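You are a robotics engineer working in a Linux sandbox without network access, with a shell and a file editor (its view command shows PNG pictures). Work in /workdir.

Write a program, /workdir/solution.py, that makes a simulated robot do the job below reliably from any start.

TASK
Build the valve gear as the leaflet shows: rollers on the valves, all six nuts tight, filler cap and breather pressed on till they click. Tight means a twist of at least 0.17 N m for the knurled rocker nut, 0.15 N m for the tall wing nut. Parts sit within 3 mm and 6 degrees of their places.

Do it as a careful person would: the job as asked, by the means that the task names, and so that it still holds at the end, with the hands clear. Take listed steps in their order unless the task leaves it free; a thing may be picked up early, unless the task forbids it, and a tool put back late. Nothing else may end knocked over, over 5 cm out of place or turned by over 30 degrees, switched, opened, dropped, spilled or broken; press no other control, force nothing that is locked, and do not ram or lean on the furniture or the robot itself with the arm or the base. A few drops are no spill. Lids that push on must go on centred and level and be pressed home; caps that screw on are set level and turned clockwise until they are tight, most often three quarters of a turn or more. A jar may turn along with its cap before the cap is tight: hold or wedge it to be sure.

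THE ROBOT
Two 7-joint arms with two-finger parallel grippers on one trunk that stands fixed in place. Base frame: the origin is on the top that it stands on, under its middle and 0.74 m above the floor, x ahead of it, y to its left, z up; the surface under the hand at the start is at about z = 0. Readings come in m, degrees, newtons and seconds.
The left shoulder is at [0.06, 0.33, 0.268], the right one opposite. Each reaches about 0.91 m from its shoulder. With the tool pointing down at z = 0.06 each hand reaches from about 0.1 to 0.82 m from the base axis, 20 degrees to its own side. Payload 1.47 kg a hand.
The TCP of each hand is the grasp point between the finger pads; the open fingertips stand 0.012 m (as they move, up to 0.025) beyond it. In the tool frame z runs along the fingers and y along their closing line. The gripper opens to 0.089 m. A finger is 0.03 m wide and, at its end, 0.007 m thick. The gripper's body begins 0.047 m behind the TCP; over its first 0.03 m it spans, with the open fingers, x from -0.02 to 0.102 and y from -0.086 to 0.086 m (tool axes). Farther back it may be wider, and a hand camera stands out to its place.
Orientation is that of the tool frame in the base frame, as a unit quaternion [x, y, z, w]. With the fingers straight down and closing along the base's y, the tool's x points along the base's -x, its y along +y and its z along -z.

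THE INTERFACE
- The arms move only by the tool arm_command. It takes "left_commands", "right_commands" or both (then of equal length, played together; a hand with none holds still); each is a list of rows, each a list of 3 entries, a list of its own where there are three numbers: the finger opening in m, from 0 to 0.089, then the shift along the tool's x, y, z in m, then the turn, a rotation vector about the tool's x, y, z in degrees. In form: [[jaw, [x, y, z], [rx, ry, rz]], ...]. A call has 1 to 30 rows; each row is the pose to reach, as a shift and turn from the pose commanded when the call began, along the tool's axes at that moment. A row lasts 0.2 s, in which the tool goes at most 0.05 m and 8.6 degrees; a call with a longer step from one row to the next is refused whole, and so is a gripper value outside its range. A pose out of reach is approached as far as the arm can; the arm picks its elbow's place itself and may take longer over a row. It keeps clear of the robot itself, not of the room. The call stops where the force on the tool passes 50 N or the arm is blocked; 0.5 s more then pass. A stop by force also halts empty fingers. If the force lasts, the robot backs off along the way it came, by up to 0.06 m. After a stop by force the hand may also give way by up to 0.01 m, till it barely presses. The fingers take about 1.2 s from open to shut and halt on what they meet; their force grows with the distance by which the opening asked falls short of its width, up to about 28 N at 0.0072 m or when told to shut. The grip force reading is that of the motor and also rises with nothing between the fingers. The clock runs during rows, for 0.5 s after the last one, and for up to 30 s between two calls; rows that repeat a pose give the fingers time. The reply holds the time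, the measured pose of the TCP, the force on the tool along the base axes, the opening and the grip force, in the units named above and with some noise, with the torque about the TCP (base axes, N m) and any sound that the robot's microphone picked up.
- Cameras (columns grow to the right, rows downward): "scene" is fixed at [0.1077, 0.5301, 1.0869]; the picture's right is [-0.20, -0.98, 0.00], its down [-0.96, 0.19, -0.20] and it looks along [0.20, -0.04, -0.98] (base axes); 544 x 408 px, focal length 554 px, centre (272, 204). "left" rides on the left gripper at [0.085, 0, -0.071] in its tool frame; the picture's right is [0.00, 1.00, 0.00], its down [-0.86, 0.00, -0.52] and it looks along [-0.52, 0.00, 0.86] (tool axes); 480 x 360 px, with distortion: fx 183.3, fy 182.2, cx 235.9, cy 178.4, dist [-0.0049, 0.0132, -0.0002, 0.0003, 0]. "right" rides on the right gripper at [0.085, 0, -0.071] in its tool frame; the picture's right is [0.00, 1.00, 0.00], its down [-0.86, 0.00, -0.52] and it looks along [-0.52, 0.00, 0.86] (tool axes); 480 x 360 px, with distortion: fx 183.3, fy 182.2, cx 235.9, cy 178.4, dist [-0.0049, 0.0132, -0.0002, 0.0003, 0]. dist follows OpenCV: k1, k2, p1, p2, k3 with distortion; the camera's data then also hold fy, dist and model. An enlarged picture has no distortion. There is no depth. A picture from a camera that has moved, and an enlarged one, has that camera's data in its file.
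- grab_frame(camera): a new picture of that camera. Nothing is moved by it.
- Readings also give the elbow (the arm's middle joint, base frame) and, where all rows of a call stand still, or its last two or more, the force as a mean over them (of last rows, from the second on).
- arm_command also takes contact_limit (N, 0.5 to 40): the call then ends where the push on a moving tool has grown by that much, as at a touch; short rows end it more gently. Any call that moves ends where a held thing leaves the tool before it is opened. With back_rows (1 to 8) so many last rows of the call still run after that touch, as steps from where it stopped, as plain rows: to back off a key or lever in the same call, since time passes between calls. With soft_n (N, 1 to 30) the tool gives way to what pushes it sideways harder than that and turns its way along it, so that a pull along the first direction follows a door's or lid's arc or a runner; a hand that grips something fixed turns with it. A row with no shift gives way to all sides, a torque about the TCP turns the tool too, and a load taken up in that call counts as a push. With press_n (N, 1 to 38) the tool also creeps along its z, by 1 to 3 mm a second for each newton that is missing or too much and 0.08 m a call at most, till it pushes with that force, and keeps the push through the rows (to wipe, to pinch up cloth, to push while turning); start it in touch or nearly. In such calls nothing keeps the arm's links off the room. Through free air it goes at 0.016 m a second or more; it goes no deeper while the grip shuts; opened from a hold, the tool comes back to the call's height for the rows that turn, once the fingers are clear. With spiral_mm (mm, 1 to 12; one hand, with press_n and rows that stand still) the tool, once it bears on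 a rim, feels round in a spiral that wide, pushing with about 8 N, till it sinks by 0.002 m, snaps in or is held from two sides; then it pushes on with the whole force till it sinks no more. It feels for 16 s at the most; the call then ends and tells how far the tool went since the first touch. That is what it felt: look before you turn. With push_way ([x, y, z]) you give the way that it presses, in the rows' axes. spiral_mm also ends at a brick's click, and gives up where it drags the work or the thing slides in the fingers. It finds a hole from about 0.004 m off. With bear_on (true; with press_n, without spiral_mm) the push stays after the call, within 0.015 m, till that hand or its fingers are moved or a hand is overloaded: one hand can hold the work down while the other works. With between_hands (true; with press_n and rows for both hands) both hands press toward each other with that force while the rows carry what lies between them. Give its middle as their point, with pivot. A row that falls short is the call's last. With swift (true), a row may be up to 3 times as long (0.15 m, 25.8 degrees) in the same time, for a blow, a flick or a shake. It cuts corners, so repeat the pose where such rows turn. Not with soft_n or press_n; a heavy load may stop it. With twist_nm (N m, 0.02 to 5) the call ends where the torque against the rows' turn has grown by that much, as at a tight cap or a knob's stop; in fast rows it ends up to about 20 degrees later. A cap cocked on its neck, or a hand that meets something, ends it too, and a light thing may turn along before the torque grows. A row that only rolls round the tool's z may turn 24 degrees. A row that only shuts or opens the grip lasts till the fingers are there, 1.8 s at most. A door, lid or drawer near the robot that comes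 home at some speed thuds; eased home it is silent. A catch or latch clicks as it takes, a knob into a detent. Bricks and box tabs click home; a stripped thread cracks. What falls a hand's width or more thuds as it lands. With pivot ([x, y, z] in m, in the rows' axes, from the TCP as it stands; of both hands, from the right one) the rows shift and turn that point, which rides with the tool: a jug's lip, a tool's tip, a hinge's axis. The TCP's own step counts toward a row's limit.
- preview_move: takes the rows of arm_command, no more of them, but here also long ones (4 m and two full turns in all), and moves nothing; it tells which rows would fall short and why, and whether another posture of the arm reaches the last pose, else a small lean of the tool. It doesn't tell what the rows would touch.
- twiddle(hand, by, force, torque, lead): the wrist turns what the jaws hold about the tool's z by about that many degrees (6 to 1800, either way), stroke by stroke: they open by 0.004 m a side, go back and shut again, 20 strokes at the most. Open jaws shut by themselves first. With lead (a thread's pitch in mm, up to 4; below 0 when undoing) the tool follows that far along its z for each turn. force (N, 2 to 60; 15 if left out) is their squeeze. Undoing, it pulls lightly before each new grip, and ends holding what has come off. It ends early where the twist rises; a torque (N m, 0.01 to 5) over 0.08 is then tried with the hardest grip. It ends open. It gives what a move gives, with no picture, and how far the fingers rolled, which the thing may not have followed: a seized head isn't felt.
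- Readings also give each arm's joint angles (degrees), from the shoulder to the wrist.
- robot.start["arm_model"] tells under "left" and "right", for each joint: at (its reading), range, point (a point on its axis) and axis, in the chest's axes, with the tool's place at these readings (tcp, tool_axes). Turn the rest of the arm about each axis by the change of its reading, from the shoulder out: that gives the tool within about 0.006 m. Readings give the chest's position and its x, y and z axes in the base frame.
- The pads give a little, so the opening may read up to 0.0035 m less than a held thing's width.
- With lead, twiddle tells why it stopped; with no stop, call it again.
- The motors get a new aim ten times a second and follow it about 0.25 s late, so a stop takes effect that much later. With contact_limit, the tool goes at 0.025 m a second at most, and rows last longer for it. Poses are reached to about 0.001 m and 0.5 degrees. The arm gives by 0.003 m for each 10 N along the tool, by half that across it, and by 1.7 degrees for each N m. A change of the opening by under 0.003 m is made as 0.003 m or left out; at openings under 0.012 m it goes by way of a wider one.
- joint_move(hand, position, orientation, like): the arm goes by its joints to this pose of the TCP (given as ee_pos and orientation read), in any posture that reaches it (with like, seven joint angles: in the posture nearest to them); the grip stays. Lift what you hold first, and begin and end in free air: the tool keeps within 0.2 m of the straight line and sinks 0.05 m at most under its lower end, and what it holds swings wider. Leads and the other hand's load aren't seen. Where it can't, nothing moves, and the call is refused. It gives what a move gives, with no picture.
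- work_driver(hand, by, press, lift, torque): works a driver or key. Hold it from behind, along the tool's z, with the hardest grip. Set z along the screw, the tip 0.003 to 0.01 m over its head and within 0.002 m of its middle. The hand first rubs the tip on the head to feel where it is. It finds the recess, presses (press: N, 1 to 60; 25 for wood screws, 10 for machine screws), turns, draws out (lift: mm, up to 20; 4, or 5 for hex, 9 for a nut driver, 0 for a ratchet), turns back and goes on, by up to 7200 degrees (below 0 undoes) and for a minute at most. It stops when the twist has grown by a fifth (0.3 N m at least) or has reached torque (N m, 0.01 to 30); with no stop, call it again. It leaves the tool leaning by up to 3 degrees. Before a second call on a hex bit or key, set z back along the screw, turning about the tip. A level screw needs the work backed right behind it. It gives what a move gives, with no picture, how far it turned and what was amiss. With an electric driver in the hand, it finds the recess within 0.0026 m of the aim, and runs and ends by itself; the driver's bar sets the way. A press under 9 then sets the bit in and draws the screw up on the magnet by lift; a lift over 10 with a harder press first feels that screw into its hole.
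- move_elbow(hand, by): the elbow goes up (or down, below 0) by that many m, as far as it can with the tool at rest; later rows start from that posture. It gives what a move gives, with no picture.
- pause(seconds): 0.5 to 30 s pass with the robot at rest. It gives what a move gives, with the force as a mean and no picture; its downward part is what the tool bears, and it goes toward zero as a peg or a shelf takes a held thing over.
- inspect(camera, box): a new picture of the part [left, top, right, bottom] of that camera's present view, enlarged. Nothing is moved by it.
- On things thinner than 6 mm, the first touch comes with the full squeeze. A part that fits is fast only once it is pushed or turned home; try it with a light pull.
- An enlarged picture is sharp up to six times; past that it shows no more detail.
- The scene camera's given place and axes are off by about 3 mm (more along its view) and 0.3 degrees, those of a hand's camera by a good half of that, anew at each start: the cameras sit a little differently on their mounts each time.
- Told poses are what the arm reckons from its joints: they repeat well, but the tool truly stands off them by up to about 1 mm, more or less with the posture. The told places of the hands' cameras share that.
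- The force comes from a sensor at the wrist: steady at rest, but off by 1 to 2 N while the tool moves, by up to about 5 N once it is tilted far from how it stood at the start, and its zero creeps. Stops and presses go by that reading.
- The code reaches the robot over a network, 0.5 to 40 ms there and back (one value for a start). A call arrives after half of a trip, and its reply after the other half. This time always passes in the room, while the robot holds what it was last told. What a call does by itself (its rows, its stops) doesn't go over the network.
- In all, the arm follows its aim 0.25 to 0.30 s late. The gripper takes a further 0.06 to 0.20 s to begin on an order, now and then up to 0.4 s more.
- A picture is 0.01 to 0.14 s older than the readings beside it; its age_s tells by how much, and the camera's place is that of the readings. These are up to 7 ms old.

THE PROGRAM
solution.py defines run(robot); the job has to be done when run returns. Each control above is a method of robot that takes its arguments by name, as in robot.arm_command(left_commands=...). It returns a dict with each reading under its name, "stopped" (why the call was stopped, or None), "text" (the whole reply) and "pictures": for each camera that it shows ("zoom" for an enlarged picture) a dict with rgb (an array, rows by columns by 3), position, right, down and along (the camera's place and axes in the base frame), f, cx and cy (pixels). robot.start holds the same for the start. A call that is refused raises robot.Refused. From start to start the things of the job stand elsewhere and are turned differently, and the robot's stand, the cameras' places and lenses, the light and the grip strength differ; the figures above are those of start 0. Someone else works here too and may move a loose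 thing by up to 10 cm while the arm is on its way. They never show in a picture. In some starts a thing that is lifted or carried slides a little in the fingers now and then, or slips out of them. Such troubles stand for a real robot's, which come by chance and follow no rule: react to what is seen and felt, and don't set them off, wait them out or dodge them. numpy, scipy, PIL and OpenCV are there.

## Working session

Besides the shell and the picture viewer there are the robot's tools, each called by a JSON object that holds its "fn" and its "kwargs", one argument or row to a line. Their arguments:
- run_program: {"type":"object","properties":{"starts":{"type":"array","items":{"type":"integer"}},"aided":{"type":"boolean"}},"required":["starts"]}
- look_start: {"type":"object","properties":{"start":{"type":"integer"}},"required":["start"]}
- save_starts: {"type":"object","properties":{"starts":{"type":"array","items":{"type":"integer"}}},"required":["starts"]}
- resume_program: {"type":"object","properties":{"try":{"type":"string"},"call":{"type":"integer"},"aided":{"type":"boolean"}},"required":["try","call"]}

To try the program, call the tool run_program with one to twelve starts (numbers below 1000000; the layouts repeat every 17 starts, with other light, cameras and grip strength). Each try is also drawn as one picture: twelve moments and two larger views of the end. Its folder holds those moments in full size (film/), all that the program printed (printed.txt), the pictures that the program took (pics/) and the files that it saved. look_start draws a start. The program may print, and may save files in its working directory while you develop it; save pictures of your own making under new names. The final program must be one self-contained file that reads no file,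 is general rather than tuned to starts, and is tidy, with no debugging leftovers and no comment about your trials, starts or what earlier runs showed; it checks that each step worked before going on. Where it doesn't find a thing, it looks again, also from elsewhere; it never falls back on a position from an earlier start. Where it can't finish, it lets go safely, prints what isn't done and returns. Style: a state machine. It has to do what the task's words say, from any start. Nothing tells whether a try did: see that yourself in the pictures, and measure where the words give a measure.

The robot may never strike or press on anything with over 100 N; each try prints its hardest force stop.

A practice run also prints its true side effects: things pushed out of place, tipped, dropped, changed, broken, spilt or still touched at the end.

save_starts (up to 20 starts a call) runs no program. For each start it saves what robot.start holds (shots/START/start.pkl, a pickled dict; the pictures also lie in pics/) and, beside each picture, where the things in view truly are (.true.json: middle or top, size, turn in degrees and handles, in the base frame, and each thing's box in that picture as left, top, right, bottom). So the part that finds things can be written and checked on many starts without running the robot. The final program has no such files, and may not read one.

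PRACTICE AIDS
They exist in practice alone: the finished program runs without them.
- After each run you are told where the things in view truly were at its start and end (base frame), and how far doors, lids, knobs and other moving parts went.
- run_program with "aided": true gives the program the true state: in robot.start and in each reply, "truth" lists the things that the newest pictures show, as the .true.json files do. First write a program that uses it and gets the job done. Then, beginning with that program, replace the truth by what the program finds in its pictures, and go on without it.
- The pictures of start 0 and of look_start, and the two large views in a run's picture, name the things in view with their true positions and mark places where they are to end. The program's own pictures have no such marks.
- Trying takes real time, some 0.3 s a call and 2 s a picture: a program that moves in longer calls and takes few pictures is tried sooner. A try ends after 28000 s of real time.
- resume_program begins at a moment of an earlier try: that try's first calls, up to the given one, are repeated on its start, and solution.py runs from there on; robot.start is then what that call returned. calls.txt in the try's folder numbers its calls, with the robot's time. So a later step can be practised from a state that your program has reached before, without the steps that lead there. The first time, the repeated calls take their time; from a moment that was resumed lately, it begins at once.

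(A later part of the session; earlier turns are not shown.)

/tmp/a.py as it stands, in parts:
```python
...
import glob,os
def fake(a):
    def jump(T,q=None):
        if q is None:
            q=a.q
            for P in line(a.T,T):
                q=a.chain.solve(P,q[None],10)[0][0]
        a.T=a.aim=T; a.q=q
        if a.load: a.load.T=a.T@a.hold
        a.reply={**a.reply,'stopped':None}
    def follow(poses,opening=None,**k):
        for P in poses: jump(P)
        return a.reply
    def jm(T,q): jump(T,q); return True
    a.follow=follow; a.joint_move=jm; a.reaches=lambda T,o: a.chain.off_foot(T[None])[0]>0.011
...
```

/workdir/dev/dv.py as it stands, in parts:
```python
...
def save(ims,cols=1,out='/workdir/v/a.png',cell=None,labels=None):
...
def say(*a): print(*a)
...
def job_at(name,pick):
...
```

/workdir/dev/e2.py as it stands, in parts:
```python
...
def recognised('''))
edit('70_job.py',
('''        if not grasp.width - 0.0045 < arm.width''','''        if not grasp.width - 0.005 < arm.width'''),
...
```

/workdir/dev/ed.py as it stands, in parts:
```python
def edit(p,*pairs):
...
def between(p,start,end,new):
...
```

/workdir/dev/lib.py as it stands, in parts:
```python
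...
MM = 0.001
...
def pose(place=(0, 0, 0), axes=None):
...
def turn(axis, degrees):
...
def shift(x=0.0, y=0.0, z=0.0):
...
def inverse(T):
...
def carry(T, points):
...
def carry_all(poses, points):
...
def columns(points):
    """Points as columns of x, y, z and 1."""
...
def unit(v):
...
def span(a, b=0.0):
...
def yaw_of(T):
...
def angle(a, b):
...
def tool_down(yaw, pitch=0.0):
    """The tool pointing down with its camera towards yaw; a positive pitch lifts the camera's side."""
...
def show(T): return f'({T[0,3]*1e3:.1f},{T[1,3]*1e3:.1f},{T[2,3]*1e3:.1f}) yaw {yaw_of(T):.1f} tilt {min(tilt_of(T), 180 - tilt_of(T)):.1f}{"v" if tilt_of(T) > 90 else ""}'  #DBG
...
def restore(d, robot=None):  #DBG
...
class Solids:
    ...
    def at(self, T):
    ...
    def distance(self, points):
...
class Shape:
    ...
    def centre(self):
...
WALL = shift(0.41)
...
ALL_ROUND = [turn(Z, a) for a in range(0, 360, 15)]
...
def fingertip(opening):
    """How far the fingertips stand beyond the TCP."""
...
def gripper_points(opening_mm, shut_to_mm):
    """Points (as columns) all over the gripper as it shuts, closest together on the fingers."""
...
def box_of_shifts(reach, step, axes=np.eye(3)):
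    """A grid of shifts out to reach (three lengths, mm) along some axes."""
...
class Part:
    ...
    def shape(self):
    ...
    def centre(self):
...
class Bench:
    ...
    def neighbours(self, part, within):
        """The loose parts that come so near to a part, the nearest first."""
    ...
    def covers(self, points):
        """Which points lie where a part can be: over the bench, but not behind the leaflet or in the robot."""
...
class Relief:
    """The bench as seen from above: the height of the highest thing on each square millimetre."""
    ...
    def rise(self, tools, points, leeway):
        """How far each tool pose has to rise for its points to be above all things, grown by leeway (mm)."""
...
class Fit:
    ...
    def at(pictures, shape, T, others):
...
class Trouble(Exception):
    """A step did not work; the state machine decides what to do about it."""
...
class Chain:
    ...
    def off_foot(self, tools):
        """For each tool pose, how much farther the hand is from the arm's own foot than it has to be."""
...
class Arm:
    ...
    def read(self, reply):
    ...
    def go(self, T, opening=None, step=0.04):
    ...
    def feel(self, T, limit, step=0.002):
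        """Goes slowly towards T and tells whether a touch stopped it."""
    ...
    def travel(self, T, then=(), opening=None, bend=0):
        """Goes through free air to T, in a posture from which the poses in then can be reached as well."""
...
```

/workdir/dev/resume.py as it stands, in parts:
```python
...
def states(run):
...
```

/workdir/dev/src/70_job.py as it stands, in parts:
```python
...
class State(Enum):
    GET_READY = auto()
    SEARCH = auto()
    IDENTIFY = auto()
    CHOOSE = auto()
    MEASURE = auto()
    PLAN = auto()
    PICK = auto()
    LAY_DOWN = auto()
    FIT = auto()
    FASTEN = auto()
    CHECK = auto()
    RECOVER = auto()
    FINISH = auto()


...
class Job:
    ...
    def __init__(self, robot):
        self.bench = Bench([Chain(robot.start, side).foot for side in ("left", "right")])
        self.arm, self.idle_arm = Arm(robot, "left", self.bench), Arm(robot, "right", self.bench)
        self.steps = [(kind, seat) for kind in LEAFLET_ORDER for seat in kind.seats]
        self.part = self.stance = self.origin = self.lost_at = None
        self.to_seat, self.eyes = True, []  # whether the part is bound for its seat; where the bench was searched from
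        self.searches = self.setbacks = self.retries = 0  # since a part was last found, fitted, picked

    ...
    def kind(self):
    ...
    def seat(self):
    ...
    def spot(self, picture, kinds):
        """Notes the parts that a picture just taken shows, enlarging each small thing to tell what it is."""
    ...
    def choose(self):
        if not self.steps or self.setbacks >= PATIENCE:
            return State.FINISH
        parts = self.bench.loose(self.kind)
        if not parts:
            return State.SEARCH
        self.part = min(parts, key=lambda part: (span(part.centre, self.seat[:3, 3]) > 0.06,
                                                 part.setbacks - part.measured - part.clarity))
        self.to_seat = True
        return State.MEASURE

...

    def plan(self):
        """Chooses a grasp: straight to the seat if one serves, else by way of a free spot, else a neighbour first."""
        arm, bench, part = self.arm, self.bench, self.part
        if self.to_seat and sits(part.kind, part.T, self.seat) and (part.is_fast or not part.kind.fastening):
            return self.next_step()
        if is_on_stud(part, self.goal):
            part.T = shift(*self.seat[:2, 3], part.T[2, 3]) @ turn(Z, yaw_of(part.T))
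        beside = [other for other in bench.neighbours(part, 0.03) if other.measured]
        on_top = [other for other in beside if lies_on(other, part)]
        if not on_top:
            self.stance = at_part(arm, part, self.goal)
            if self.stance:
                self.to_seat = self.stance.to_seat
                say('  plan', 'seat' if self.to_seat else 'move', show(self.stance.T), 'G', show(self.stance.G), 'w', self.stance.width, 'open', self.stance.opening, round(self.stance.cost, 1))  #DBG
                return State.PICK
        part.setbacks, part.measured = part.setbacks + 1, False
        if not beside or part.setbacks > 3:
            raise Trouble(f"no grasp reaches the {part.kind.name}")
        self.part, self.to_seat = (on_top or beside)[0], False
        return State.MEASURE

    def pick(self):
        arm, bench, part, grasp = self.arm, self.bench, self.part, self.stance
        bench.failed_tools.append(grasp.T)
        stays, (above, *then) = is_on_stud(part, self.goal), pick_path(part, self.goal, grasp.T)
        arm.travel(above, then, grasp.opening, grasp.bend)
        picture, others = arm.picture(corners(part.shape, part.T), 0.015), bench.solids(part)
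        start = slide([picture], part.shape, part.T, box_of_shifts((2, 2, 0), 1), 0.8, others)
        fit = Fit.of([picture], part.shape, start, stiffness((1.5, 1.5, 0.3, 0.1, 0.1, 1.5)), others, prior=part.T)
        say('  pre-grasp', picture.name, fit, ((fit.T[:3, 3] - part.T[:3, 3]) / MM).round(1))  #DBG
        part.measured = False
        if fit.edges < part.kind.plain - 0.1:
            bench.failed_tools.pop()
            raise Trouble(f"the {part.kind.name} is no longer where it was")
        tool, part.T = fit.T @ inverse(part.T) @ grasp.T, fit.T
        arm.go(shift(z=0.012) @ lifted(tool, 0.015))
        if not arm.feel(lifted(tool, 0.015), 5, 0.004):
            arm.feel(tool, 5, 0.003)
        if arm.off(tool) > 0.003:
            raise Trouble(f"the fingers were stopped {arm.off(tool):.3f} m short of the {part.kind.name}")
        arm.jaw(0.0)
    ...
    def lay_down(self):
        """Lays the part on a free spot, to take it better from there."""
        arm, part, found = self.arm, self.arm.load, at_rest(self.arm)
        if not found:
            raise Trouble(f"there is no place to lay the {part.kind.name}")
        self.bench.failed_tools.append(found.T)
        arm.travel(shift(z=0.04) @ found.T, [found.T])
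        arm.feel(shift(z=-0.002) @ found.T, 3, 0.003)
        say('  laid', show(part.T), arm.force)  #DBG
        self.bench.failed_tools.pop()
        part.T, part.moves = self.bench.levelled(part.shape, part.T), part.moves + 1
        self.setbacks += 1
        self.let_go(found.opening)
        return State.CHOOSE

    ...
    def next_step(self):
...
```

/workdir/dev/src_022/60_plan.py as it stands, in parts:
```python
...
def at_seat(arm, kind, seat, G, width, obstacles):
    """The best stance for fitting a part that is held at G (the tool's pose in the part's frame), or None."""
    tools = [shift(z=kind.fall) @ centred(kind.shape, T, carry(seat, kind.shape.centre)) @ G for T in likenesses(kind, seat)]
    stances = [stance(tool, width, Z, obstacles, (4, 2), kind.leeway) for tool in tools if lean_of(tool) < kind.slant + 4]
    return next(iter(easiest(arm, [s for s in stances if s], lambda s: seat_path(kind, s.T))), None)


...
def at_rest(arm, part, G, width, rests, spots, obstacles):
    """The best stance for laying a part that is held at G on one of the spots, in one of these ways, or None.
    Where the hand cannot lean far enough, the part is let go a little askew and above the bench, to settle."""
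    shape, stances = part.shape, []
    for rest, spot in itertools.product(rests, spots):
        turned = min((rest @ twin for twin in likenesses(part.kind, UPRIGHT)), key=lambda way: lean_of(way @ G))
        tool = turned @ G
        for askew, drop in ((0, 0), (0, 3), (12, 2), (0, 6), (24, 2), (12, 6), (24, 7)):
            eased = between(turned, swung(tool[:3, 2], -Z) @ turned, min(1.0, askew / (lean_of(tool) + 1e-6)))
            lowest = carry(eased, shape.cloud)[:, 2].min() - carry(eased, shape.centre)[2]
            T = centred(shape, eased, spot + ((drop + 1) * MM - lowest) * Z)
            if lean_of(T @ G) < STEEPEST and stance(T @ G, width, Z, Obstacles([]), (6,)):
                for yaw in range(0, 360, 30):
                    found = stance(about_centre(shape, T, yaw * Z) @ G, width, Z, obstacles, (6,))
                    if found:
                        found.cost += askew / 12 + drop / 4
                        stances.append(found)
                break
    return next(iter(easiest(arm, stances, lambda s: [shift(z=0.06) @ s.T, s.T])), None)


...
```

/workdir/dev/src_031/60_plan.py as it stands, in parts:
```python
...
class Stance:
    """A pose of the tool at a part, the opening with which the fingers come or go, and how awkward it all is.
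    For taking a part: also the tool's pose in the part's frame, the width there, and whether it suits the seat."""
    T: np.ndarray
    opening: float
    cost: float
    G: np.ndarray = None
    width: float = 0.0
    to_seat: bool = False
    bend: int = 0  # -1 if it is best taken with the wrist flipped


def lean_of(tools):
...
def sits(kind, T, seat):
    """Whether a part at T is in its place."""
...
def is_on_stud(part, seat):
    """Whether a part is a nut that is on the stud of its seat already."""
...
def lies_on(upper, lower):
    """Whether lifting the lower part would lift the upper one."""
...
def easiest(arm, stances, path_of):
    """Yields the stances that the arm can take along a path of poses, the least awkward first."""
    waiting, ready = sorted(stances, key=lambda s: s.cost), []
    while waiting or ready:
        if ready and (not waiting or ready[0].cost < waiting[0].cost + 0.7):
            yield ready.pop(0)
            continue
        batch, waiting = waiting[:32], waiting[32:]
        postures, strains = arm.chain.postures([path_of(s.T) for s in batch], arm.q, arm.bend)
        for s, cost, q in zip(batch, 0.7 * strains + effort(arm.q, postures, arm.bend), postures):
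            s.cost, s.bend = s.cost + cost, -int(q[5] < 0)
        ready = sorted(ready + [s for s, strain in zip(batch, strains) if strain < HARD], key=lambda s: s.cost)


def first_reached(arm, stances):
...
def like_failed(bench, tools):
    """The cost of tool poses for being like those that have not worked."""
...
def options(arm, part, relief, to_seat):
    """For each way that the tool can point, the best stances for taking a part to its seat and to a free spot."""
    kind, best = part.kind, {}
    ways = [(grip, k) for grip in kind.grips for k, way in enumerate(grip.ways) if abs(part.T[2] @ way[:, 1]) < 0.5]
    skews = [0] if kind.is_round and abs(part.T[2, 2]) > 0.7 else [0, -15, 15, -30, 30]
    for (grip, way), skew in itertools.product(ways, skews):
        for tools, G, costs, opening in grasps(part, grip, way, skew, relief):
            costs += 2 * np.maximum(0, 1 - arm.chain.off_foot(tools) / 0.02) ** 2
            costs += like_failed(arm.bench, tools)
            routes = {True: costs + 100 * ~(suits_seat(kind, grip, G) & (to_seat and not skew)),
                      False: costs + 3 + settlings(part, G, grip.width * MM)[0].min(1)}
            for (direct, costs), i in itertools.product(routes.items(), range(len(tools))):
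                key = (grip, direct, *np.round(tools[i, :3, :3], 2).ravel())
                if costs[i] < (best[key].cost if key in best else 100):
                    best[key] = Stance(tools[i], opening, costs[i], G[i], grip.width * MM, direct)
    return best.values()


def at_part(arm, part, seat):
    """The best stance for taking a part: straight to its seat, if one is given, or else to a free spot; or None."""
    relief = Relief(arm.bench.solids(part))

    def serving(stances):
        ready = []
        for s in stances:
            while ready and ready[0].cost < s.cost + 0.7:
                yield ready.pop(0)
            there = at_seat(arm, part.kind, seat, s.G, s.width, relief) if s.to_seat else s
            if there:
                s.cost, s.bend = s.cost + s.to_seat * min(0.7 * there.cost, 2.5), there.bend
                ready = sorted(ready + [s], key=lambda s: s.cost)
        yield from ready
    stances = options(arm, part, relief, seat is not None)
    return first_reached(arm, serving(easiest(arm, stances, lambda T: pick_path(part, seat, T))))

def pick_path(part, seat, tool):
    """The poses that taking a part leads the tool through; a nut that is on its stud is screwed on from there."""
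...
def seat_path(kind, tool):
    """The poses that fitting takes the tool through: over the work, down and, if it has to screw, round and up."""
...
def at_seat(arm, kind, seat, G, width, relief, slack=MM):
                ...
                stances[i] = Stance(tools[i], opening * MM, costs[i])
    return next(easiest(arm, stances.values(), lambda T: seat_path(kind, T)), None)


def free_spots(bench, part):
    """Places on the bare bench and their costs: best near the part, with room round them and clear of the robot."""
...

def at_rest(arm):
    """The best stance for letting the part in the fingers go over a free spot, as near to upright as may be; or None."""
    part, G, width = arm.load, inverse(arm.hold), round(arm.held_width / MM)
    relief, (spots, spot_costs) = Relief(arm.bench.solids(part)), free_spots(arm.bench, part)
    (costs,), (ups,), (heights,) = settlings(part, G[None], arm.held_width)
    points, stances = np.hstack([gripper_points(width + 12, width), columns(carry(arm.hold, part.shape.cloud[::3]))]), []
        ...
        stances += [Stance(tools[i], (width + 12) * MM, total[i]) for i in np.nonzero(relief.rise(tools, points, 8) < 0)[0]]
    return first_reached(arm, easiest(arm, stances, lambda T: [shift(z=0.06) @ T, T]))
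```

```bash
cd /workdir; cat > /tmp/e.py <<'EOF'
from ed import *
edit('60_plan.py',
('''    bend: int = 0  # -1 if it is best taken with the wrist flipped
''','''    bend: int = 0  # -1 if it is best taken with the wrist flipped
    pull: np.ndarray = None  # for dragging a part: the shift
'''),
('''def at_part(arm, part, seat):
    """The best stance for taking a part: straight to its seat, if one is given, or else to a free spot; or None."""
    relief = Relief(arm.bench.solids(part))
''','''def at_part(arm, part, seat, *but):
    """The best stance for taking a part, as if some others were gone: straight to its seat, if one is given, or else
    to a free spot; or None."""
    relief = Relief(arm.bench.solids(part, *but))
'''))
between('60_plan.py','def free_spots(bench, part):','def at_rest(arm):','''def crowding(bench, part, spots):
    """How hard a part would be to take from each spot, for the things round it and the robot itself; and its room."""
    solids, spots = bench.solids(part), spots * (1, 1, 0)
    room = np.min([solids.distance(spots + height * Z) for height in (0.003, 0.06)], 0) - min(part.shape.reach, 0.05)
    to_foot, to_mast = (np.linalg.norm(spots - place, axis=1) for place in (bench.feet[0], 0))
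    return ((np.maximum(0, 0.05 - room) / 0.04) ** 2 + np.maximum(0, 0.23 - to_foot) / 0.05
            + np.maximum(0, 0.22 - to_mast) / 0.05 + np.maximum(0, -spots[:, 1]) / 0.1), room


def free_spots(bench, part, shun):
    """Places on the bare bench and their costs: best near the part and not crowded, but away from those to shun."""
    spots = carry(bench.station, box_of_shifts((200, 280, 0), 10)) * (1, 1, 0)
    costs, room = crowding(bench, part, spots)
    costs += np.linalg.norm(spots - part.centre, axis=1) / 0.4
    costs += sum(3 * np.maximum(0, 1 - np.linalg.norm(spots - place, axis=1) / 0.16) for place in shun)
    chosen, is_open = [], room > -0.01
    while len(chosen) < 24 and is_open.any():
        chosen.append(np.argmin(costs + 100 * ~is_open))
        is_open &= np.linalg.norm(spots - spots[chosen[-1]], axis=1) > 0.025
    return spots[chosen], costs[chosen]


''')
edit('60_plan.py',
('''def at_rest(arm):
''','''def at_rest(arm, shun):
'''),
('free_spots(arm.bench, part)\n','free_spots(arm.bench, part, shun)\n'))
open('/workdir/dev/src/60_plan.py','a').write('''

def pulls_into_open(bench, part, relief):
    """The shifts along the bench, the best first, that take a part to a less crowded place and meet nothing."""
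    pulls = np.array([(bench.station @ turned)[:3, 0] * (length, length, 0) for turned in ALL_ROUND
                      for length in (0.03, 0.05, 0.075)])
    costs = crowding(bench, part, part.centre + np.vstack([pulls, np.zeros(3)]))[0]
    costs = costs[:-1] + np.linalg.norm(pulls, axis=1) / 0.15 - costs[-1]
    return [pulls[i] for i in np.argsort(costs) if costs[i] < 0 and bench.covers(part.centre + 1.5 * pulls[[i]])[0]
            and relief.rise(np.array([pose(share * pulls[i]) @ part.T for share in np.linspace(0.2, 1, 9)]),
                            columns(part.shape.cloud), -2).max() < 3 * MM]


def at_drag(arm, part):
    """The best stance for setting the shut fingertips on a part and drawing it into the open; or None."""
    bench, cloud, points = arm.bench, carry(part.T, part.shape.cloud), gripper_points(0, 0)
    relief, own = Relief(bench.solids(part)), Relief(part.shape.solids.at(part.T))
    turns = np.array([tool_down(yaw_of(bench.station) + yaw, pitch) @ turn(X, roll) for yaw in range(0, 360, 15)
                      for pitch in (0, -20, 20, -35, 35, -50, 50) for roll in (0, -10, 10, -20, 20)])
    tips = carry_all(turns, np.array([(x, y, fingertip(0)) for x in (-0.015, 0.015) for y in (-0.007, 0.007)]))
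    is_low = tips[..., 2:] < tips[..., 2:].min(1, keepdims=True) + MM
    turns[:, :3, 3] = -(tips * is_low).sum(1) / is_low.sum(1)
    for pull in pulls_into_open(bench, part, relief)[:8]:
        stances = []
        for ahead in (0.0, 0.35, 0.7):
            over = part.centre + ahead * part.shape.reach * unit(pull) + 0.03 * Z
            tools = pose(cloud[np.linalg.norm(cloud - over, axis=1).argmin()]) @ turns
            tools[:, 2, 3] += np.maximum(0, own.rise(tools, points, 0))
            costs = lean_of(tools) / 40 + 1 / is_low.sum((1, 2)) + abs(ahead - 0.35) + like_failed(bench, tools)
            costs += 2 * np.maximum(0, 1 - arm.chain.off_foot(tools) / 0.02) ** 2
            for share in np.linspace(0, 1, 7):
                is_free = relief.rise(pose(share * pull) @ tools, points, 1) < -MM
                tools, costs = tools[is_free], costs[is_free]
                costs = costs + 0.2 * (relief.rise(pose(share * pull) @ tools, points, 5) > -MM)
            stances += [Stance(T, 0.0, cost, pull=pull) for T, cost in zip(tools, costs)]
        found = first_reached(arm, easiest(arm, stances, lambda T: [shift(z=0.05) @ T, T, pose(pull) @ T]))
        if found:
            return found
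    return None
''')
between('70_job.py','    def plan(self):','    def pick(self):','''    def plan(self):
        """Chooses a grasp: straight to the seat if one serves, else by way of a free spot. Where there is no good
        one, a neighbour is moved first or the part is dragged into the open."""
        arm, bench, part = self.arm, self.bench, self.part
        if self.to_seat and sits(part.kind, part.T, self.seat) and (part.is_fast or not part.kind.fastening):
            return self.next_step()
        if is_on_stud(part, self.goal):
            part.T = shift(*self.seat[:2, 3], part.T[2, 3]) @ turn(Z, yaw_of(part.T))
        beside = [other for other in bench.neighbours(part, 0.03) if other.measured]
        on_top = [other for other in beside if lies_on(other, part)]
        stance = None if on_top else at_part(arm, part, self.goal)
        if not stance or not stance.to_seat and stance.cost > (8 if part.setbacks else 12):
            freed = beside and not on_top and at_part(arm, part, None, *beside)
            if part.setbacks < 3 and (on_top or freed and freed.cost < (stance.cost - 3 if stance else 12)):
                part.setbacks, part.measured, self.in_way_of = part.setbacks + 1, False, [part.centre]
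                self.part, self.to_seat = (on_top or beside)[0], False
                return State.MEASURE
            self.stance = part.kind.is_small and not part.stands and not is_on_stud(part, self.goal) and at_drag(arm, part)
            if self.stance:
                say('  plan drag', show(self.stance.T), self.stance.pull.round(3), 'grasp', stance and round(stance.cost, 1), round(self.stance.cost, 1))  #DBG
                return State.DRAG
        if not stance:
            part.setbacks, part.measured = part.setbacks + 1, False
            raise Trouble(f"no grasp reaches the {part.kind.name}")
        self.stance, self.to_seat = stance, stance.to_seat
        say('  plan', 'seat' if self.to_seat else 'move', show(self.stance.T), 'G', show(self.stance.G), 'w', self.stance.width, 'open', self.stance.opening, round(self.stance.cost, 1))  #DBG
        return State.PICK

    def drag(self):
        """Sets the shut fingertips lightly on the part and draws it along the bench; it is then looked for anew."""
        arm, part, stance = self.arm, self.part, self.stance
        self.bench.failed_tools.append(stance.T)
        arm.travel(shift(z=0.05) @ stance.T, [stance.T, pose(stance.pull) @ stance.T], 0.0, stance.bend)
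        part.measured = False
        if arm.feel(shift(z=0.008) @ stance.T, 5, 0.004):
            raise Trouble(f"the fingers do not reach the {part.kind.name}")
        arm.feel(shift(z=-0.004) @ stance.T, 3)
        say('  touched', ((arm.T - stance.T)[:3, 3] / MM).round(1), arm.force)  #DBG
        arm.go(shift(z=-0.0015) @ arm.aim)
        say('  pressing', arm.force)  #DBG
        arm.feel(pose(stance.pull) @ arm.aim, 12, 0.004)
        say('  dragged', ((arm.T - stance.T)[:3, 3] / MM).round(1), arm.force, arm.reply['stopped'])  #DBG
        part.T = pose((arm.T - stance.T)[:3, 3] * (1, 1, 0)) @ part.T
        arm.feel(shift(z=0.05) @ arm.aim, 12, 0.005)
        self.bench.parts.remove(part)
        self.bench.mirages, self.lost_at, self.part = [], part.centre * (1, 1, 0), None
        return State.SEARCH

''')
edit('70_job.py',
('    PICK = auto()\n','    DRAG = auto()\n    PICK = auto()\n'),
('arm, part, found = self.arm, self.arm.load, at_rest(self.arm)','arm, part, found = self.arm, self.arm.load, at_rest(self.arm, self.in_way_of)'),
('''        self.to_seat = True
        return State.MEASURE''','''        self.to_seat, self.in_way_of = True, []
        return State.MEASURE'''),
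('''        self.searches = self.setbacks = self.retries = 0''','''        self.in_way_of = []  # where the part lies that the chosen one is moved away from
        self.searches = self.setbacks = self.retries = 0'''))
EOF
cd dev; PYTHONPATH=. python3 /tmp/e.py; cd ..; cat > /tmp/d.py <<'EOF'
from dv import *
from resume import states
src=open('/tmp/a.py').read(); exec(src[src.index('def fake'):src.index('_say=')])
for name in sys.argv[1:]:
    S=states(name); seen=[]
    for i,s in enumerate(S[:-1]):
        if s['state']!='PLAN': continue
        try: job,_=restore(s)
        except Exception as e: print(name,'cannot restore',e); break
        a=job.arm; fake(a); part=job.part
        if not hasattr(a.chain,'wall'): a.chain.wall=job.bench.station@WALL
        if part.stands or not part.kind.is_small or (S[i+1]['state']=='PICK' and restore(S[i+1])[0].stance.cost<10): continue
        if any(span(c,part.centre)<0.005 for c in seen): continue
        seen.append(part.centre)
        t=time.time(); g=at_part(a,part,job.goal); t1=time.time(); d=at_drag(a,part)
        print(name,s['t'],part.kind.name,(carry(inverse(job.bench.station),part.centre)/MM).round(),'grasp',g and round(g.cost,1),'drag',d and (show(d.T),d.pull.round(3),round(d.cost,1)),f'{t1-t:.1f} {time.time()-t1:.1f}s')
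EOF
./py /tmp/d.py 031_start106 025_start73 025_start77 025_start78 025_start84 031_start105 031_start107 030_start97 025_start71
```

```text
031_start106 473.9 pushrod [ 71. -28.   5.] grasp None drag None 2.2 0.1s
031_start106 754.2 pushrod [ 68. -37.   4.] grasp None drag ('(307.0,400.5,32.7) yaw 0.2 tilt 0.0v', array([ 0.035, -0.035,  0.   ]), np.float64(1.2)) 0.9 0.4s
031_start106 848.8 pushrod [ 66. -64.   4.] grasp None drag ('(309.2,380.9,33.6) yaw 90.2 tilt 20.0v', array([0.05, 0.  , 0.  ]), np.float64(1.4)) 0.7 0.3s
031_start106 1126.8 pushrod [  26. -296.   21.] grasp None drag None 0.8 0.1s
025_start73 256.7 pushrod [  27. -148.   21.] grasp None drag ('(315.5,37.7,54.2) yaw -90.0 tilt 22.3v', array([-0.  ,  0.03, -0.  ]), np.float64(2.4)) 0.8 0.3s
025_start73 282.0 pushrod [  20. -138.    4.] grasp None drag None 0.9 0.4s
025_start73 375.8 pushrod [ -58. -224.   22.] grasp None drag ('(231.0,-26.4,50.4) yaw -105.0 tilt 0.0v', array([-0.065,  0.037,  0.   ]), np.float64(0.6)) 0.9 0.4s
025_start77 1514.4 knurled nut [-24. 213.  11.] grasp 12.8 drag ('(209.8,758.1,43.0) yaw -75.0 tilt 0.0v', array([-0.072,  0.019,  0.   ]), np.float64(0.4)) 0.7 0.9s
025_start77 2799.0 wing nut [ -92. -219.    7.] grasp None drag ('(156.9,324.2,39.5) yaw 165.0 tilt 50.7v', array([-0.   ,  0.075,  0.   ]), np.float64(5.1)) 1.3 0.4s
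025_start78 287.5 pushrod [   3. -131.    4.] grasp None drag None 0.8 0.0s
025_start78 763.8 pushrod [ 31. 149.   5.] grasp None drag ('(332.3,637.6,34.8) yaw 0.0 tilt 10.0v', array([ 0.048, -0.013, -0.   ]), np.float64(1.1)) 0.8 0.5s
025_start78 808.6 pushrod [ 40. 148.   4.] grasp None drag ('(338.9,641.7,37.1) yaw -180.0 tilt 28.0v', array([ 0.008, -0.029, -0.   ]), np.float64(2.1)) 0.9 0.3s
025_start78 954.0 pushrod guide [17. 32. 57.] grasp 11.7 drag ('(331.5,514.4,93.6) yaw -45.0 tilt 20.0v', array([ 0.072, -0.019, -0.   ]), np.float64(1.7)) 0.4 0.3s
025_start78 1388.2 rocker [-144.    6.    8.] grasp 14.1 drag ('(153.1,509.7,44.3) yaw 165.0 tilt 20.0v', array([-0.  ,  0.05,  0.  ]), np.float64(1.2)) 1.1 1.2s
025_start78 1437.3 rocker [-125.   50.    8.] grasp 18.3 drag ('(156.3,546.2,42.9) yaw -75.0 tilt 0.0v', array([-0.026,  0.015,  0.   ]), np.float64(1.2)) 0.9 0.7s
025_start78 1711.4 rocker [-198.  124.    8.] grasp 13.3 drag ('(94.0,606.0,42.9) yaw -165.0 tilt 0.0v', array([ 0.  , -0.03, -0.  ]), np.float64(0.8)) 0.9 0.7s
025_start78 1748.6 rocker [-140.   71.    8.] grasp 18.7 drag None 0.9 0.0s
025_start78 1793.7 rocker [-149.   47.    8.] grasp 23.8 drag None 0.8 0.0s
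025_start84 432.8 pushrod [  32. -135.    4.] grasp None drag None 0.9 0.0s
031_start105 1039.0 knurled nut [-68. -23.  11.] grasp 16.0 drag ('(225.0,472.3,46.0) yaw -179.6 tilt 20.0v', array([-0.053,  0.053,  0.   ]), np.float64(1.6)) 0.4 0.4s
031_start105 1094.5 knurled nut [-132.   51.    7.] grasp 16.7 drag None 0.6 0.0s
031_start107 474.4 pushrod [-135.  -41.    5.] grasp 16.0 drag None 1.3 0.0s
030_start97 679.2 pushrod guide [-53. -20.   9.] grasp 11.1 drag None 0.3 0.1s
030_start97 693.3 pushrod guide [-54. -11.   8.] grasp 10.9 drag None 0.3 0.1s
030_start97 868.5 pushrod guide [-56.   8.   9.] grasp 10.1 drag None 0.2 0.3s
030_start97 899.2 pushrod guide [-54.   2.  12.] grasp 11.3 drag None 0.3 0.9s
030_start97 983.0 pushrod guide [-54.  -6.  13.] grasp 10.5 drag None 0.3 0.8s
025_start71 434.7 rocker [-125.   90.    8.] grasp 13.0 drag ('(159.6,591.4,43.0) yaw -75.3 tilt 0.0v', array([-0.015,  0.026,  0.   ]), np.float64(0.4)) 0.8 0.8s
025_start71 495.6 rocker [-139.  120.    8.] grasp 17.7 drag None 0.9 0.0s
```

```bash
cd /workdir; cat > /tmp/d2.py <<'EOF'
from dv import *
from resume import states
ims=[]
for name,t in (('031_start106',473.9),('025_start73',282.0),('025_start78',287.5),('025_start84',432.8),('030_start97',679.2),('030_start97',899.2)):
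    job,d=job_at(name,lambda S:[s for s in S if s['state']=='PLAN' and abs(s['t']-t)<0.2][0]); b=job.bench; part=job.part
    rel=Relief(b.solids(part)); 
    print(name,show(inverse(b.station)@part.T),crowding(b,part,part.centre[None]),[p.round(3)[:2] for p in pulls_into_open(b,part,rel)], rel.rise(part.T[None],columns(part.shape.cloud),-2))
    h=Relief(b.solids()).heights; c=((part.centre-Relief.CORNER)/MM).astype(int)
    im=cv2.applyColorMap((np.clip(h[c[1]-200:c[1]+200,c[0]-200:c[0]+200]/0.11,0,1)**0.6*255).astype(np.uint8),cv2.COLORMAP_VIRIDIS)[::-1,:,::-1].copy()
    cv2.circle(im,(200,200),3,(255,0,0),-1); ims.append(im)
save(ims,3)
EOF
./py /tmp/d2.py
```

```text
031_start106 (56.5,-60.1,4.4) yaw 70.5 tilt 89.7 (array([3.6539]), array([-0.0265])) [] [0.0051]
025_start73 (-15.1,-139.7,3.6) yaw 4.6 tilt 89.8 (array([3.9064]), array([-0.0291])) [array([0.029, 0.008]), array([-0.029,  0.008]), array([0.048, 0.013])] [0.0001]
025_start78 (37.0,-139.9,3.8) yaw 169.7 tilt 89.8 (array([3.275]), array([-0.0224])) [] [0.0001]
025_start84 (-2.6,-129.7,3.6) yaw 9.9 tilt 89.9 (array([3.6292]), array([-0.0262])) [] [0.0001]
030_start97 (-58.3,-19.7,8.0) yaw -0.3 tilt 82.5 (array([4.2216]), array([-0.0322])) [] [0.0055]
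030_start97 (-49.2,1.6,12.1) yaw -153.8 tilt 89.8 (array([4.2223]), array([-0.0322])) [array([-0.05, -0.  ]), array([-0.035,  0.035]), array([-0.043,  0.025]), array([-0.048,  0.013]), array([-0.035, -0.035]), array([-0.038,  0.065]), array([-0.03, -0.  ]), array([-0.048, -0.013]), array([-0.029, -0.008]), array([-0.029,  0.008]), array([-0.043, -0.025]), array([-0.026, -0.015]), array([-0.026,  0.015]), array([-0.025,  0.043]), array([-0.025, -0.043]), array([-0.053,  0.053]), array([-0.021, -0.021]), array([-0.021,  0.021]), array([-0.037, -0.065]), array([-0.019, -0.072]), array([-0.019,  0.072]), array([-0.015, -0.026]), array([-0.015,  0.026]), array([-0.013, -0.048]), array([-0.013,  0.048])] [0.0015]
```

View /workdir/v/a.png

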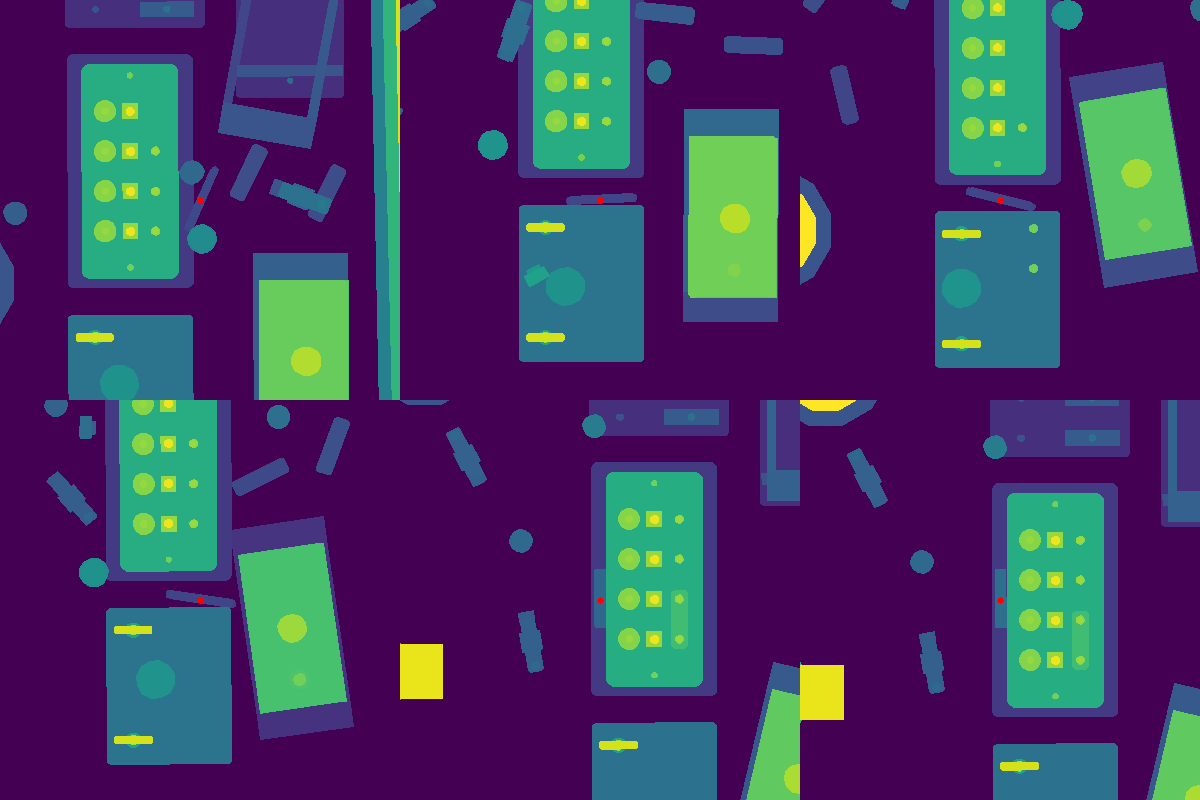

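```bash
cd /workdir; cat > /tmp/e.py <<'EOF'
from ed import *
between('60_plan.py','def pulls_into_open(',None,'''def pulls_into_open(bench, part, relief):
    """The shifts along the bench, the best first, that take a part to a less crowded place and meet nothing."""
    pulls = np.array([(bench.station @ turned)[:3, 0] * (length, length, 0) for turned in ALL_ROUND
                      for length in (0.03, 0.05, 0.08, 0.12, 0.16)])
    costs = crowding(bench, part, part.centre + np.vstack([pulls, np.zeros(3)]))[0]
    costs, found = costs[:-1] + np.linalg.norm(pulls, axis=1) / 0.15 - costs[-1], []
    for pull in pulls[np.argsort(costs)[:np.sum(costs < 0)]]:
        way = np.array([pose(share * pull) @ part.T for share in np.linspace(0, 1, 16)])
        rises = np.maximum(0, relief.rise(way, columns(part.shape.cloud), -2))
        if (rises.max() < rises[0] + 3 * MM and bench.covers(part.centre + [pull + 0.03 * unit(pull)])[0]
                and all(angle(pull, other) > 20 for other in found)):
            found.append(pull)
    return found


def touches(count=2500):
    """Tool poses, leaning all ways, in which the shut fingertips rest on the origin; and how poor a touch each is."""
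    draw = np.random.default_rng(0)
    angles = draw.normal(0, (20, 20, 14), (count, 3)) * (draw.random((count, 3)) < 0.55)
    tools = np.array([tool_down(90 * i + yaw, pitch) @ turn(X, roll) for i, (yaw, pitch, roll) in enumerate(angles)])
    tips = carry_all(tools, np.array([(x, y, fingertip(0)) for x in (-0.013, 0.013) for y in (-0.005, 0.005)]))
    is_low = tips[..., 2:] < tips[..., 2:].min(1, keepdims=True) + MM
    weights = is_low * draw.random((count, 4, 1)) ** 3
    tools[:, :3, 3] = -(tips * weights).sum(1) / weights.sum(1)
    off_middle = np.linalg.norm((tips * is_low).sum(1) / is_low.sum(1) + tools[:, :3, 3], axis=1)
    return tools, lean_of(tools) / 40 + 1 / is_low.sum((1, 2)) + off_middle / 0.012


def at_drag(arm, part):
    """The best stance for setting the shut fingertips on a part and drawing it towards the open; or None."""
    bench, cloud, points = arm.bench, carry(part.T, part.shape.cloud), gripper_points(0, 0)
    relief, own, stances = Relief(bench.solids(part)), Relief(part.shape.solids.at(part.T)), []
    tips, priors = touches()
    for (rank, pull), ahead in itertools.product(enumerate(pulls_into_open(bench, part, relief)[:4]), (0.35, 0.7, 0, -0.6)):
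        over, way = part.centre + ahead * part.shape.reach * unit(pull) + 0.03 * Z, unit(pull)
        tools = pose(cloud[np.linalg.norm(cloud - over, axis=1).argmin()], bench.station[:3, :3]) @ tips
        tools[:, 2, 3] += np.maximum(0, own.rise(tools, points, 0))
        i = np.argsort(priors)
        i = i[relief.rise(tools[i], points, 1) < -MM][:150]
        steps = np.arange(0.006, span(pull) + 0.003, 0.006)
        free, roomy = (np.array([relief.rise(pose(step * way) @ tools[i], points, leeway) < -MM for step in steps])
                       for leeway in (1, 5))
        lengths = 0.006 * free.cumprod(0).sum(0)
        costs = (priors[i] + 0.4 * rank + abs(ahead - 0.35) + 3 * (1 - lengths / span(pull)) - roomy.mean(0)
                 + 2 * np.maximum(0, 1 - arm.chain.off_foot(tools[i]) / 0.02) ** 2 + like_failed(bench, tools[i]))
        stances += [Stance(T, 0.0, cost, pull=length * way) for T, cost, length in zip(tools[i], costs, lengths)
                    if length > 0.02]
    return first_reached(arm, easiest(arm, stances, lambda s: drag_path(s)))


def drag_path(stance):
    return [shift(z=0.05) @ stance.T, stance.T, pose(stance.pull) @ stance.T]
'''.replace('lambda s: drag_path(s)','drag_path'))
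edit('60_plan.py',
('[path_of(s.T) for s in batch]','[path_of(s) for s in batch]'),
('lambda T: pick_path(part, seat, T)','lambda s: pick_path(part, seat, s.T)'),
('lambda T: seat_path(kind, T)','lambda s: seat_path(kind, s.T)'),
('lambda T: [shift(z=0.06) @ T, T]','lambda s: [shift(z=0.06) @ s.T, s.T]'),
('''    to_seat: bool = False
''','''    to_seat: bool = False
    doubt: float = 0.0  # the share of the cost that is the grasp's own
'''),
('''            for (direct, costs), i in itertools.product(routes.items(), range(len(tools))):
''','''            for (direct, total), i in itertools.product(routes.items(), range(len(tools))):
'''),
('''                if costs[i] < (best[key].cost if key in best else 100):
                    best[key] = Stance(tools[i], opening, costs[i], G[i], grip.width * MM, direct)''',
'''                if total[i] < (best[key].cost if key in best else 100):
                    best[key] = Stance(tools[i], opening, total[i], G[i], grip.width * MM, direct, costs[i])'''))
edit('70_job.py',
('''        arm.travel(shift(z=0.05) @ stance.T, [stance.T, pose(stance.pull) @ stance.T], 0.0, stance.bend)
''','''        above, *then = drag_path(stance)
        arm.travel(above, then, 0.0, stance.bend)
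'''))
EOF
cd dev; PYTHONPATH=. python3 /tmp/e.py; cd ..; sed -i "s/'grasp',g and round(g.cost,1),/'grasp',g and (round(g.cost,1),round(g.doubt,1)),/; s/stance.cost<10/stance.cost<7/" /tmp/d.py; ./py /tmp/d.py 031_start106 025_start73 025_start77 025_start78 025_start84 031_start105 031_start107 030_start97 025_start71 025_start72 026_start89 031_start103 | sed 's/np.float64//g; s/array//'
```

```text
031_start106 473.9 pushrod [ 71. -28.   5.] grasp None drag ('(324.4,435.8,33.3) yaw 85.6 tilt 4.2v', ([0.015, 0.026, 0.   ]), (0.3)) 2.1 0.7s
031_start106 754.2 pushrod [ 68. -37.   4.] grasp None drag ('(305.8,396.4,32.7) yaw 0.2 tilt 0.0v', ([ 0.024, -0.041,  0.   ]), (0.0)) 0.8 1.3s
031_start106 848.8 pushrod [ 66. -64.   4.] grasp None drag ('(316.4,388.8,33.4) yaw 46.3 tilt 3.6v', ([0.03, 0.  , 0.  ]), (0.0)) 0.8 1.7s
031_start106 1126.8 pushrod [  26. -296.   21.] grasp None drag ('(278.4,145.4,49.3) yaw -163.1 tilt 0.0v', ([ 0.075, -0.02 ,  0.   ]), (-0.5)) 0.6 2.4s
025_start73 256.7 pushrod [  27. -148.   21.] grasp None drag ('(328.5,45.2,49.7) yaw 0.0 tilt 0.0v', ([ 0.042,  0.024, -0.   ]), (-0.1)) 0.7 2.2s
025_start73 282.0 pushrod [  20. -138.    4.] grasp None drag ('(337.5,66.3,32.3) yaw -98.3 tilt 0.0v', ([-0.048, -0.   ,  0.   ]), (4.3)) 0.7 0.9s
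025_start73 375.8 pushrod [ -58. -224.   22.] grasp None drag ('(232.1,-28.0,50.4) yaw -106.1 tilt 0.0v', ([-0.068,  0.039,  0.   ]), (-0.3)) 0.8 2.6s
025_start77 332.7 pushrod guide [ 46. 242.  43.] grasp ((9.3), (1.5)) drag ('(275.3,781.9,94.8) yaw -163.3 tilt 0.1v', ([-0.156, -0.042,  0.   ]), (-0.6)) 0.7 3.1s
025_start77 1514.4 knurled nut [-24. 213.  11.] grasp ((12.8), (3.9)) drag ('(210.6,759.7,43.0) yaw -62.6 tilt 0.1v', ([-0.104,  0.06 ,  0.   ]), (-0.5)) 0.6 1.9s
025_start77 2799.0 wing nut [ -92. -219.    7.] grasp None drag ('(157.7,294.6,42.7) yaw 0.1 tilt 35.5v', ([-0.   ,  0.084,  0.   ]), (4.6)) 1.1 1.0s
025_start78 287.5 pushrod [   3. -131.    4.] grasp None drag None 0.8 0.1s
025_start78 763.8 pushrod [ 31. 149.   5.] grasp None drag ('(333.1,635.7,34.0) yaw 0.0 tilt 0.0v', ([ 0.042, -0.024, -0.   ]), (0.3)) 0.8 2.1s
025_start78 808.6 pushrod [ 40. 148.   4.] grasp None drag ('(340.7,637.0,32.6) yaw 0.0 tilt 0.0v', ([ 0.034, -0.034, -0.   ]), (-0.2)) 0.7 1.8s
025_start78 954.0 pushrod guide [17. 32. 57.] grasp ((11.7), (4.5)) drag ('(317.8,536.5,91.3) yaw -90.0 tilt 5.9v', ([ 0.12,  0.  , -0.  ]), (-0.2)) 0.3 1.1s
025_start78 1388.2 rocker [-144.    6.    8.] grasp ((14.1), (1.8)) drag ('(155.1,508.3,43.3) yaw -51.6 tilt 2.8v', ([-0.   ,  0.048,  0.   ]), (2.0)) 0.9 12.7s
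025_start78 1437.3 rocker [-125.   50.    8.] grasp ((18.3), (4.2)) drag ('(158.8,546.4,43.4) yaw -51.6 tilt 2.8v', ([-0.026,  0.015,  0.   ]), (-0.0)) 0.8 1.0s
025_start78 1486.8 rocker [-138.   53.   10.] grasp ((8.8), (1.6)) drag None 0.8 0.1s
025_start78 1711.4 rocker [-198.  124.    8.] grasp ((13.3), (0.1)) drag ('(94.1,606.1,42.9) yaw -163.3 tilt 0.0v', ([ 0.  , -0.03, -0.  ]), (-0.2)) 0.9 2.1s
025_start78 1748.6 rocker [-140.   71.    8.] grasp ((18.7), (1.6)) drag None 0.9 0.1s
025_start78 1793.7 rocker [-149.   47.    8.] grasp ((23.8), (4.1)) drag None 0.9 0.1s
025_start78 1841.7 rocker [-148.   65.   10.] grasp ((8.9), (1.7)) drag None 0.6 0.1s
025_start84 432.8 pushrod [  32. -135.    4.] grasp None drag None 0.8 0.5s
031_start105 1039.0 knurled nut [-68. -23.  11.] grasp ((16.0), (0.7)) drag ('(216.9,470.8,47.5) yaw -179.6 tilt 11.6v', ([-0.056,  0.055,  0.   ]), (0.7)) 0.4 2.8s
031_start105 1094.5 knurled nut [-132.   51.    7.] grasp ((16.7), (1.7)) drag None 0.6 0.1s
031_start105 1136.6 knurled nut [-151.   75.   11.] grasp ((7.0), (1.3)) drag None 1.1 0.1s
031_start107 474.4 pushrod [-135.  -41.    5.] grasp ((16.0), (0.7)) drag None 1.3 0.1s
030_start97 561.2 pushrod guide [-55. -14.  11.] grasp ((7.2), (2.7)) drag ('(220.6,81.5,48.3) yaw -179.9 tilt 5.0v', ([-0.042,  0.024,  0.   ]), (0.0)) 0.2 1.9s
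030_start97 647.8 pushrod guide [-51. -14.  10.] grasp ((7.8), (7.2)) drag ('(225.5,87.9,44.9) yaw -179.9 tilt 5.3v', ([-0.046,  0.012,  0.   ]), (3.2)) 0.2 1.7s
030_start97 679.2 pushrod guide [-53. -20.   9.] grasp ((11.1), (6.1)) drag ('(222.5,82.1,41.4) yaw -150.2 tilt 0.0v', ([-0.042,  0.024,  0.   ]), (0.8)) 0.2 1.7s
030_start97 826.4 pushrod guide [-55.  19.   9.] grasp ((9.7), (5.1)) drag ('(219.4,112.1,42.0) yaw 163.4 tilt 2.5v', ([-0.042, -0.024,  0.   ]), (0.3)) 0.2 1.7s
030_start97 868.5 pushrod guide [-56.   8.   9.] grasp ((10.1), (4.8)) drag ('(223.1,96.0,42.2) yaw 151.6 tilt 0.0v', ([-0.046, -0.012,  0.   ]), (0.7)) 0.2 1.8s
030_start97 899.2 pushrod guide [-54.   2.  12.] grasp ((11.3), (7.1)) drag ('(223.2,92.3,44.4) yaw 151.6 tilt 0.0v', ([-0.048, -0.   ,  0.   ]), (0.3)) 0.3 1.8s
030_start97 983.0 pushrod guide [-54.  -6.  13.] grasp ((10.5), (5.7)) drag ('(223.3,85.5,44.9) yaw -148.5 tilt 0.0v', ([-0.046,  0.012,  0.   ]), (0.3)) 0.3 1.6s
025_start71 434.7 rocker [-125.   90.    8.] grasp ((13.0), (4.0)) drag ('(159.9,591.9,43.0) yaw -62.9 tilt 0.1v', ([-0.015,  0.026,  0.   ]), (-0.6)) 0.7 0.8s
025_start71 495.6 rocker [-139.  120.    8.] grasp ((17.7), (1.7)) drag None 0.9 0.1s
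025_start72 508.1 pushrod guide [196. -21.   6.] grasp ((0.9), (0.4)) drag ('(443.5,433.4,36.1) yaw -179.9 tilt 4.4v', ([ 0.015,  0.026, -0.   ]), (-0.3)) 0.5 1.7s
025_start72 803.9 rocker [-180.  -13.   11.] grasp ((10.3), (3.2)) drag ('(61.8,431.8,49.3) yaw 99.4 tilt 36.0v', ([-0.115,  0.114, -0.   ]), (1.5)) 0.4 2.9s
025_start72 1052.9 knurled nut [-115.  -40.    8.] grasp None drag ('(120.1,414.9,42.8) yaw 85.8 tilt 46.2v', ([-0.042,  0.156, -0.   ]), (2.1)) 0.3 2.8s
025_start72 1303.2 knurled nut [ 90. 283.  11.] grasp ((7.2), (2.4)) drag ('(328.8,728.4,46.3) yaw -62.5 tilt 0.1v', ([-0.   ,  0.048, -0.   ]), (-0.5)) 1.0 1.7s
026_start89 339.4 pushrod guide [197. -22.   5.] grasp ((1.4), (0.6)) drag ('(444.3,433.0,34.9) yaw 179.9 tilt 4.4v', ([ 0.015,  0.026, -0.   ]), (-0.0)) 0.5 2.0s
026_start89 950.9 knurled nut [-115.  -42.    7.] grasp ((7.8), (2.8)) drag ('(127.3,413.1,42.8) yaw -105.6 tilt 44.6v', ([ 0.   ,  0.162, -0.   ]), (1.8)) 0.4 2.7s
026_start89 1242.8 knurled nut [ 89. 283.  11.] grasp ((7.2), (2.3)) drag ('(329.1,727.1,46.3) yaw -0.1 tilt 0.0v', ([ 0.   ,  0.048, -0.   ]), (-0.4)) 0.9 1.6s
031_start103 764.1 knurled nut [-126.  -84.    7.] grasp None drag None 0.4 15.9s
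```

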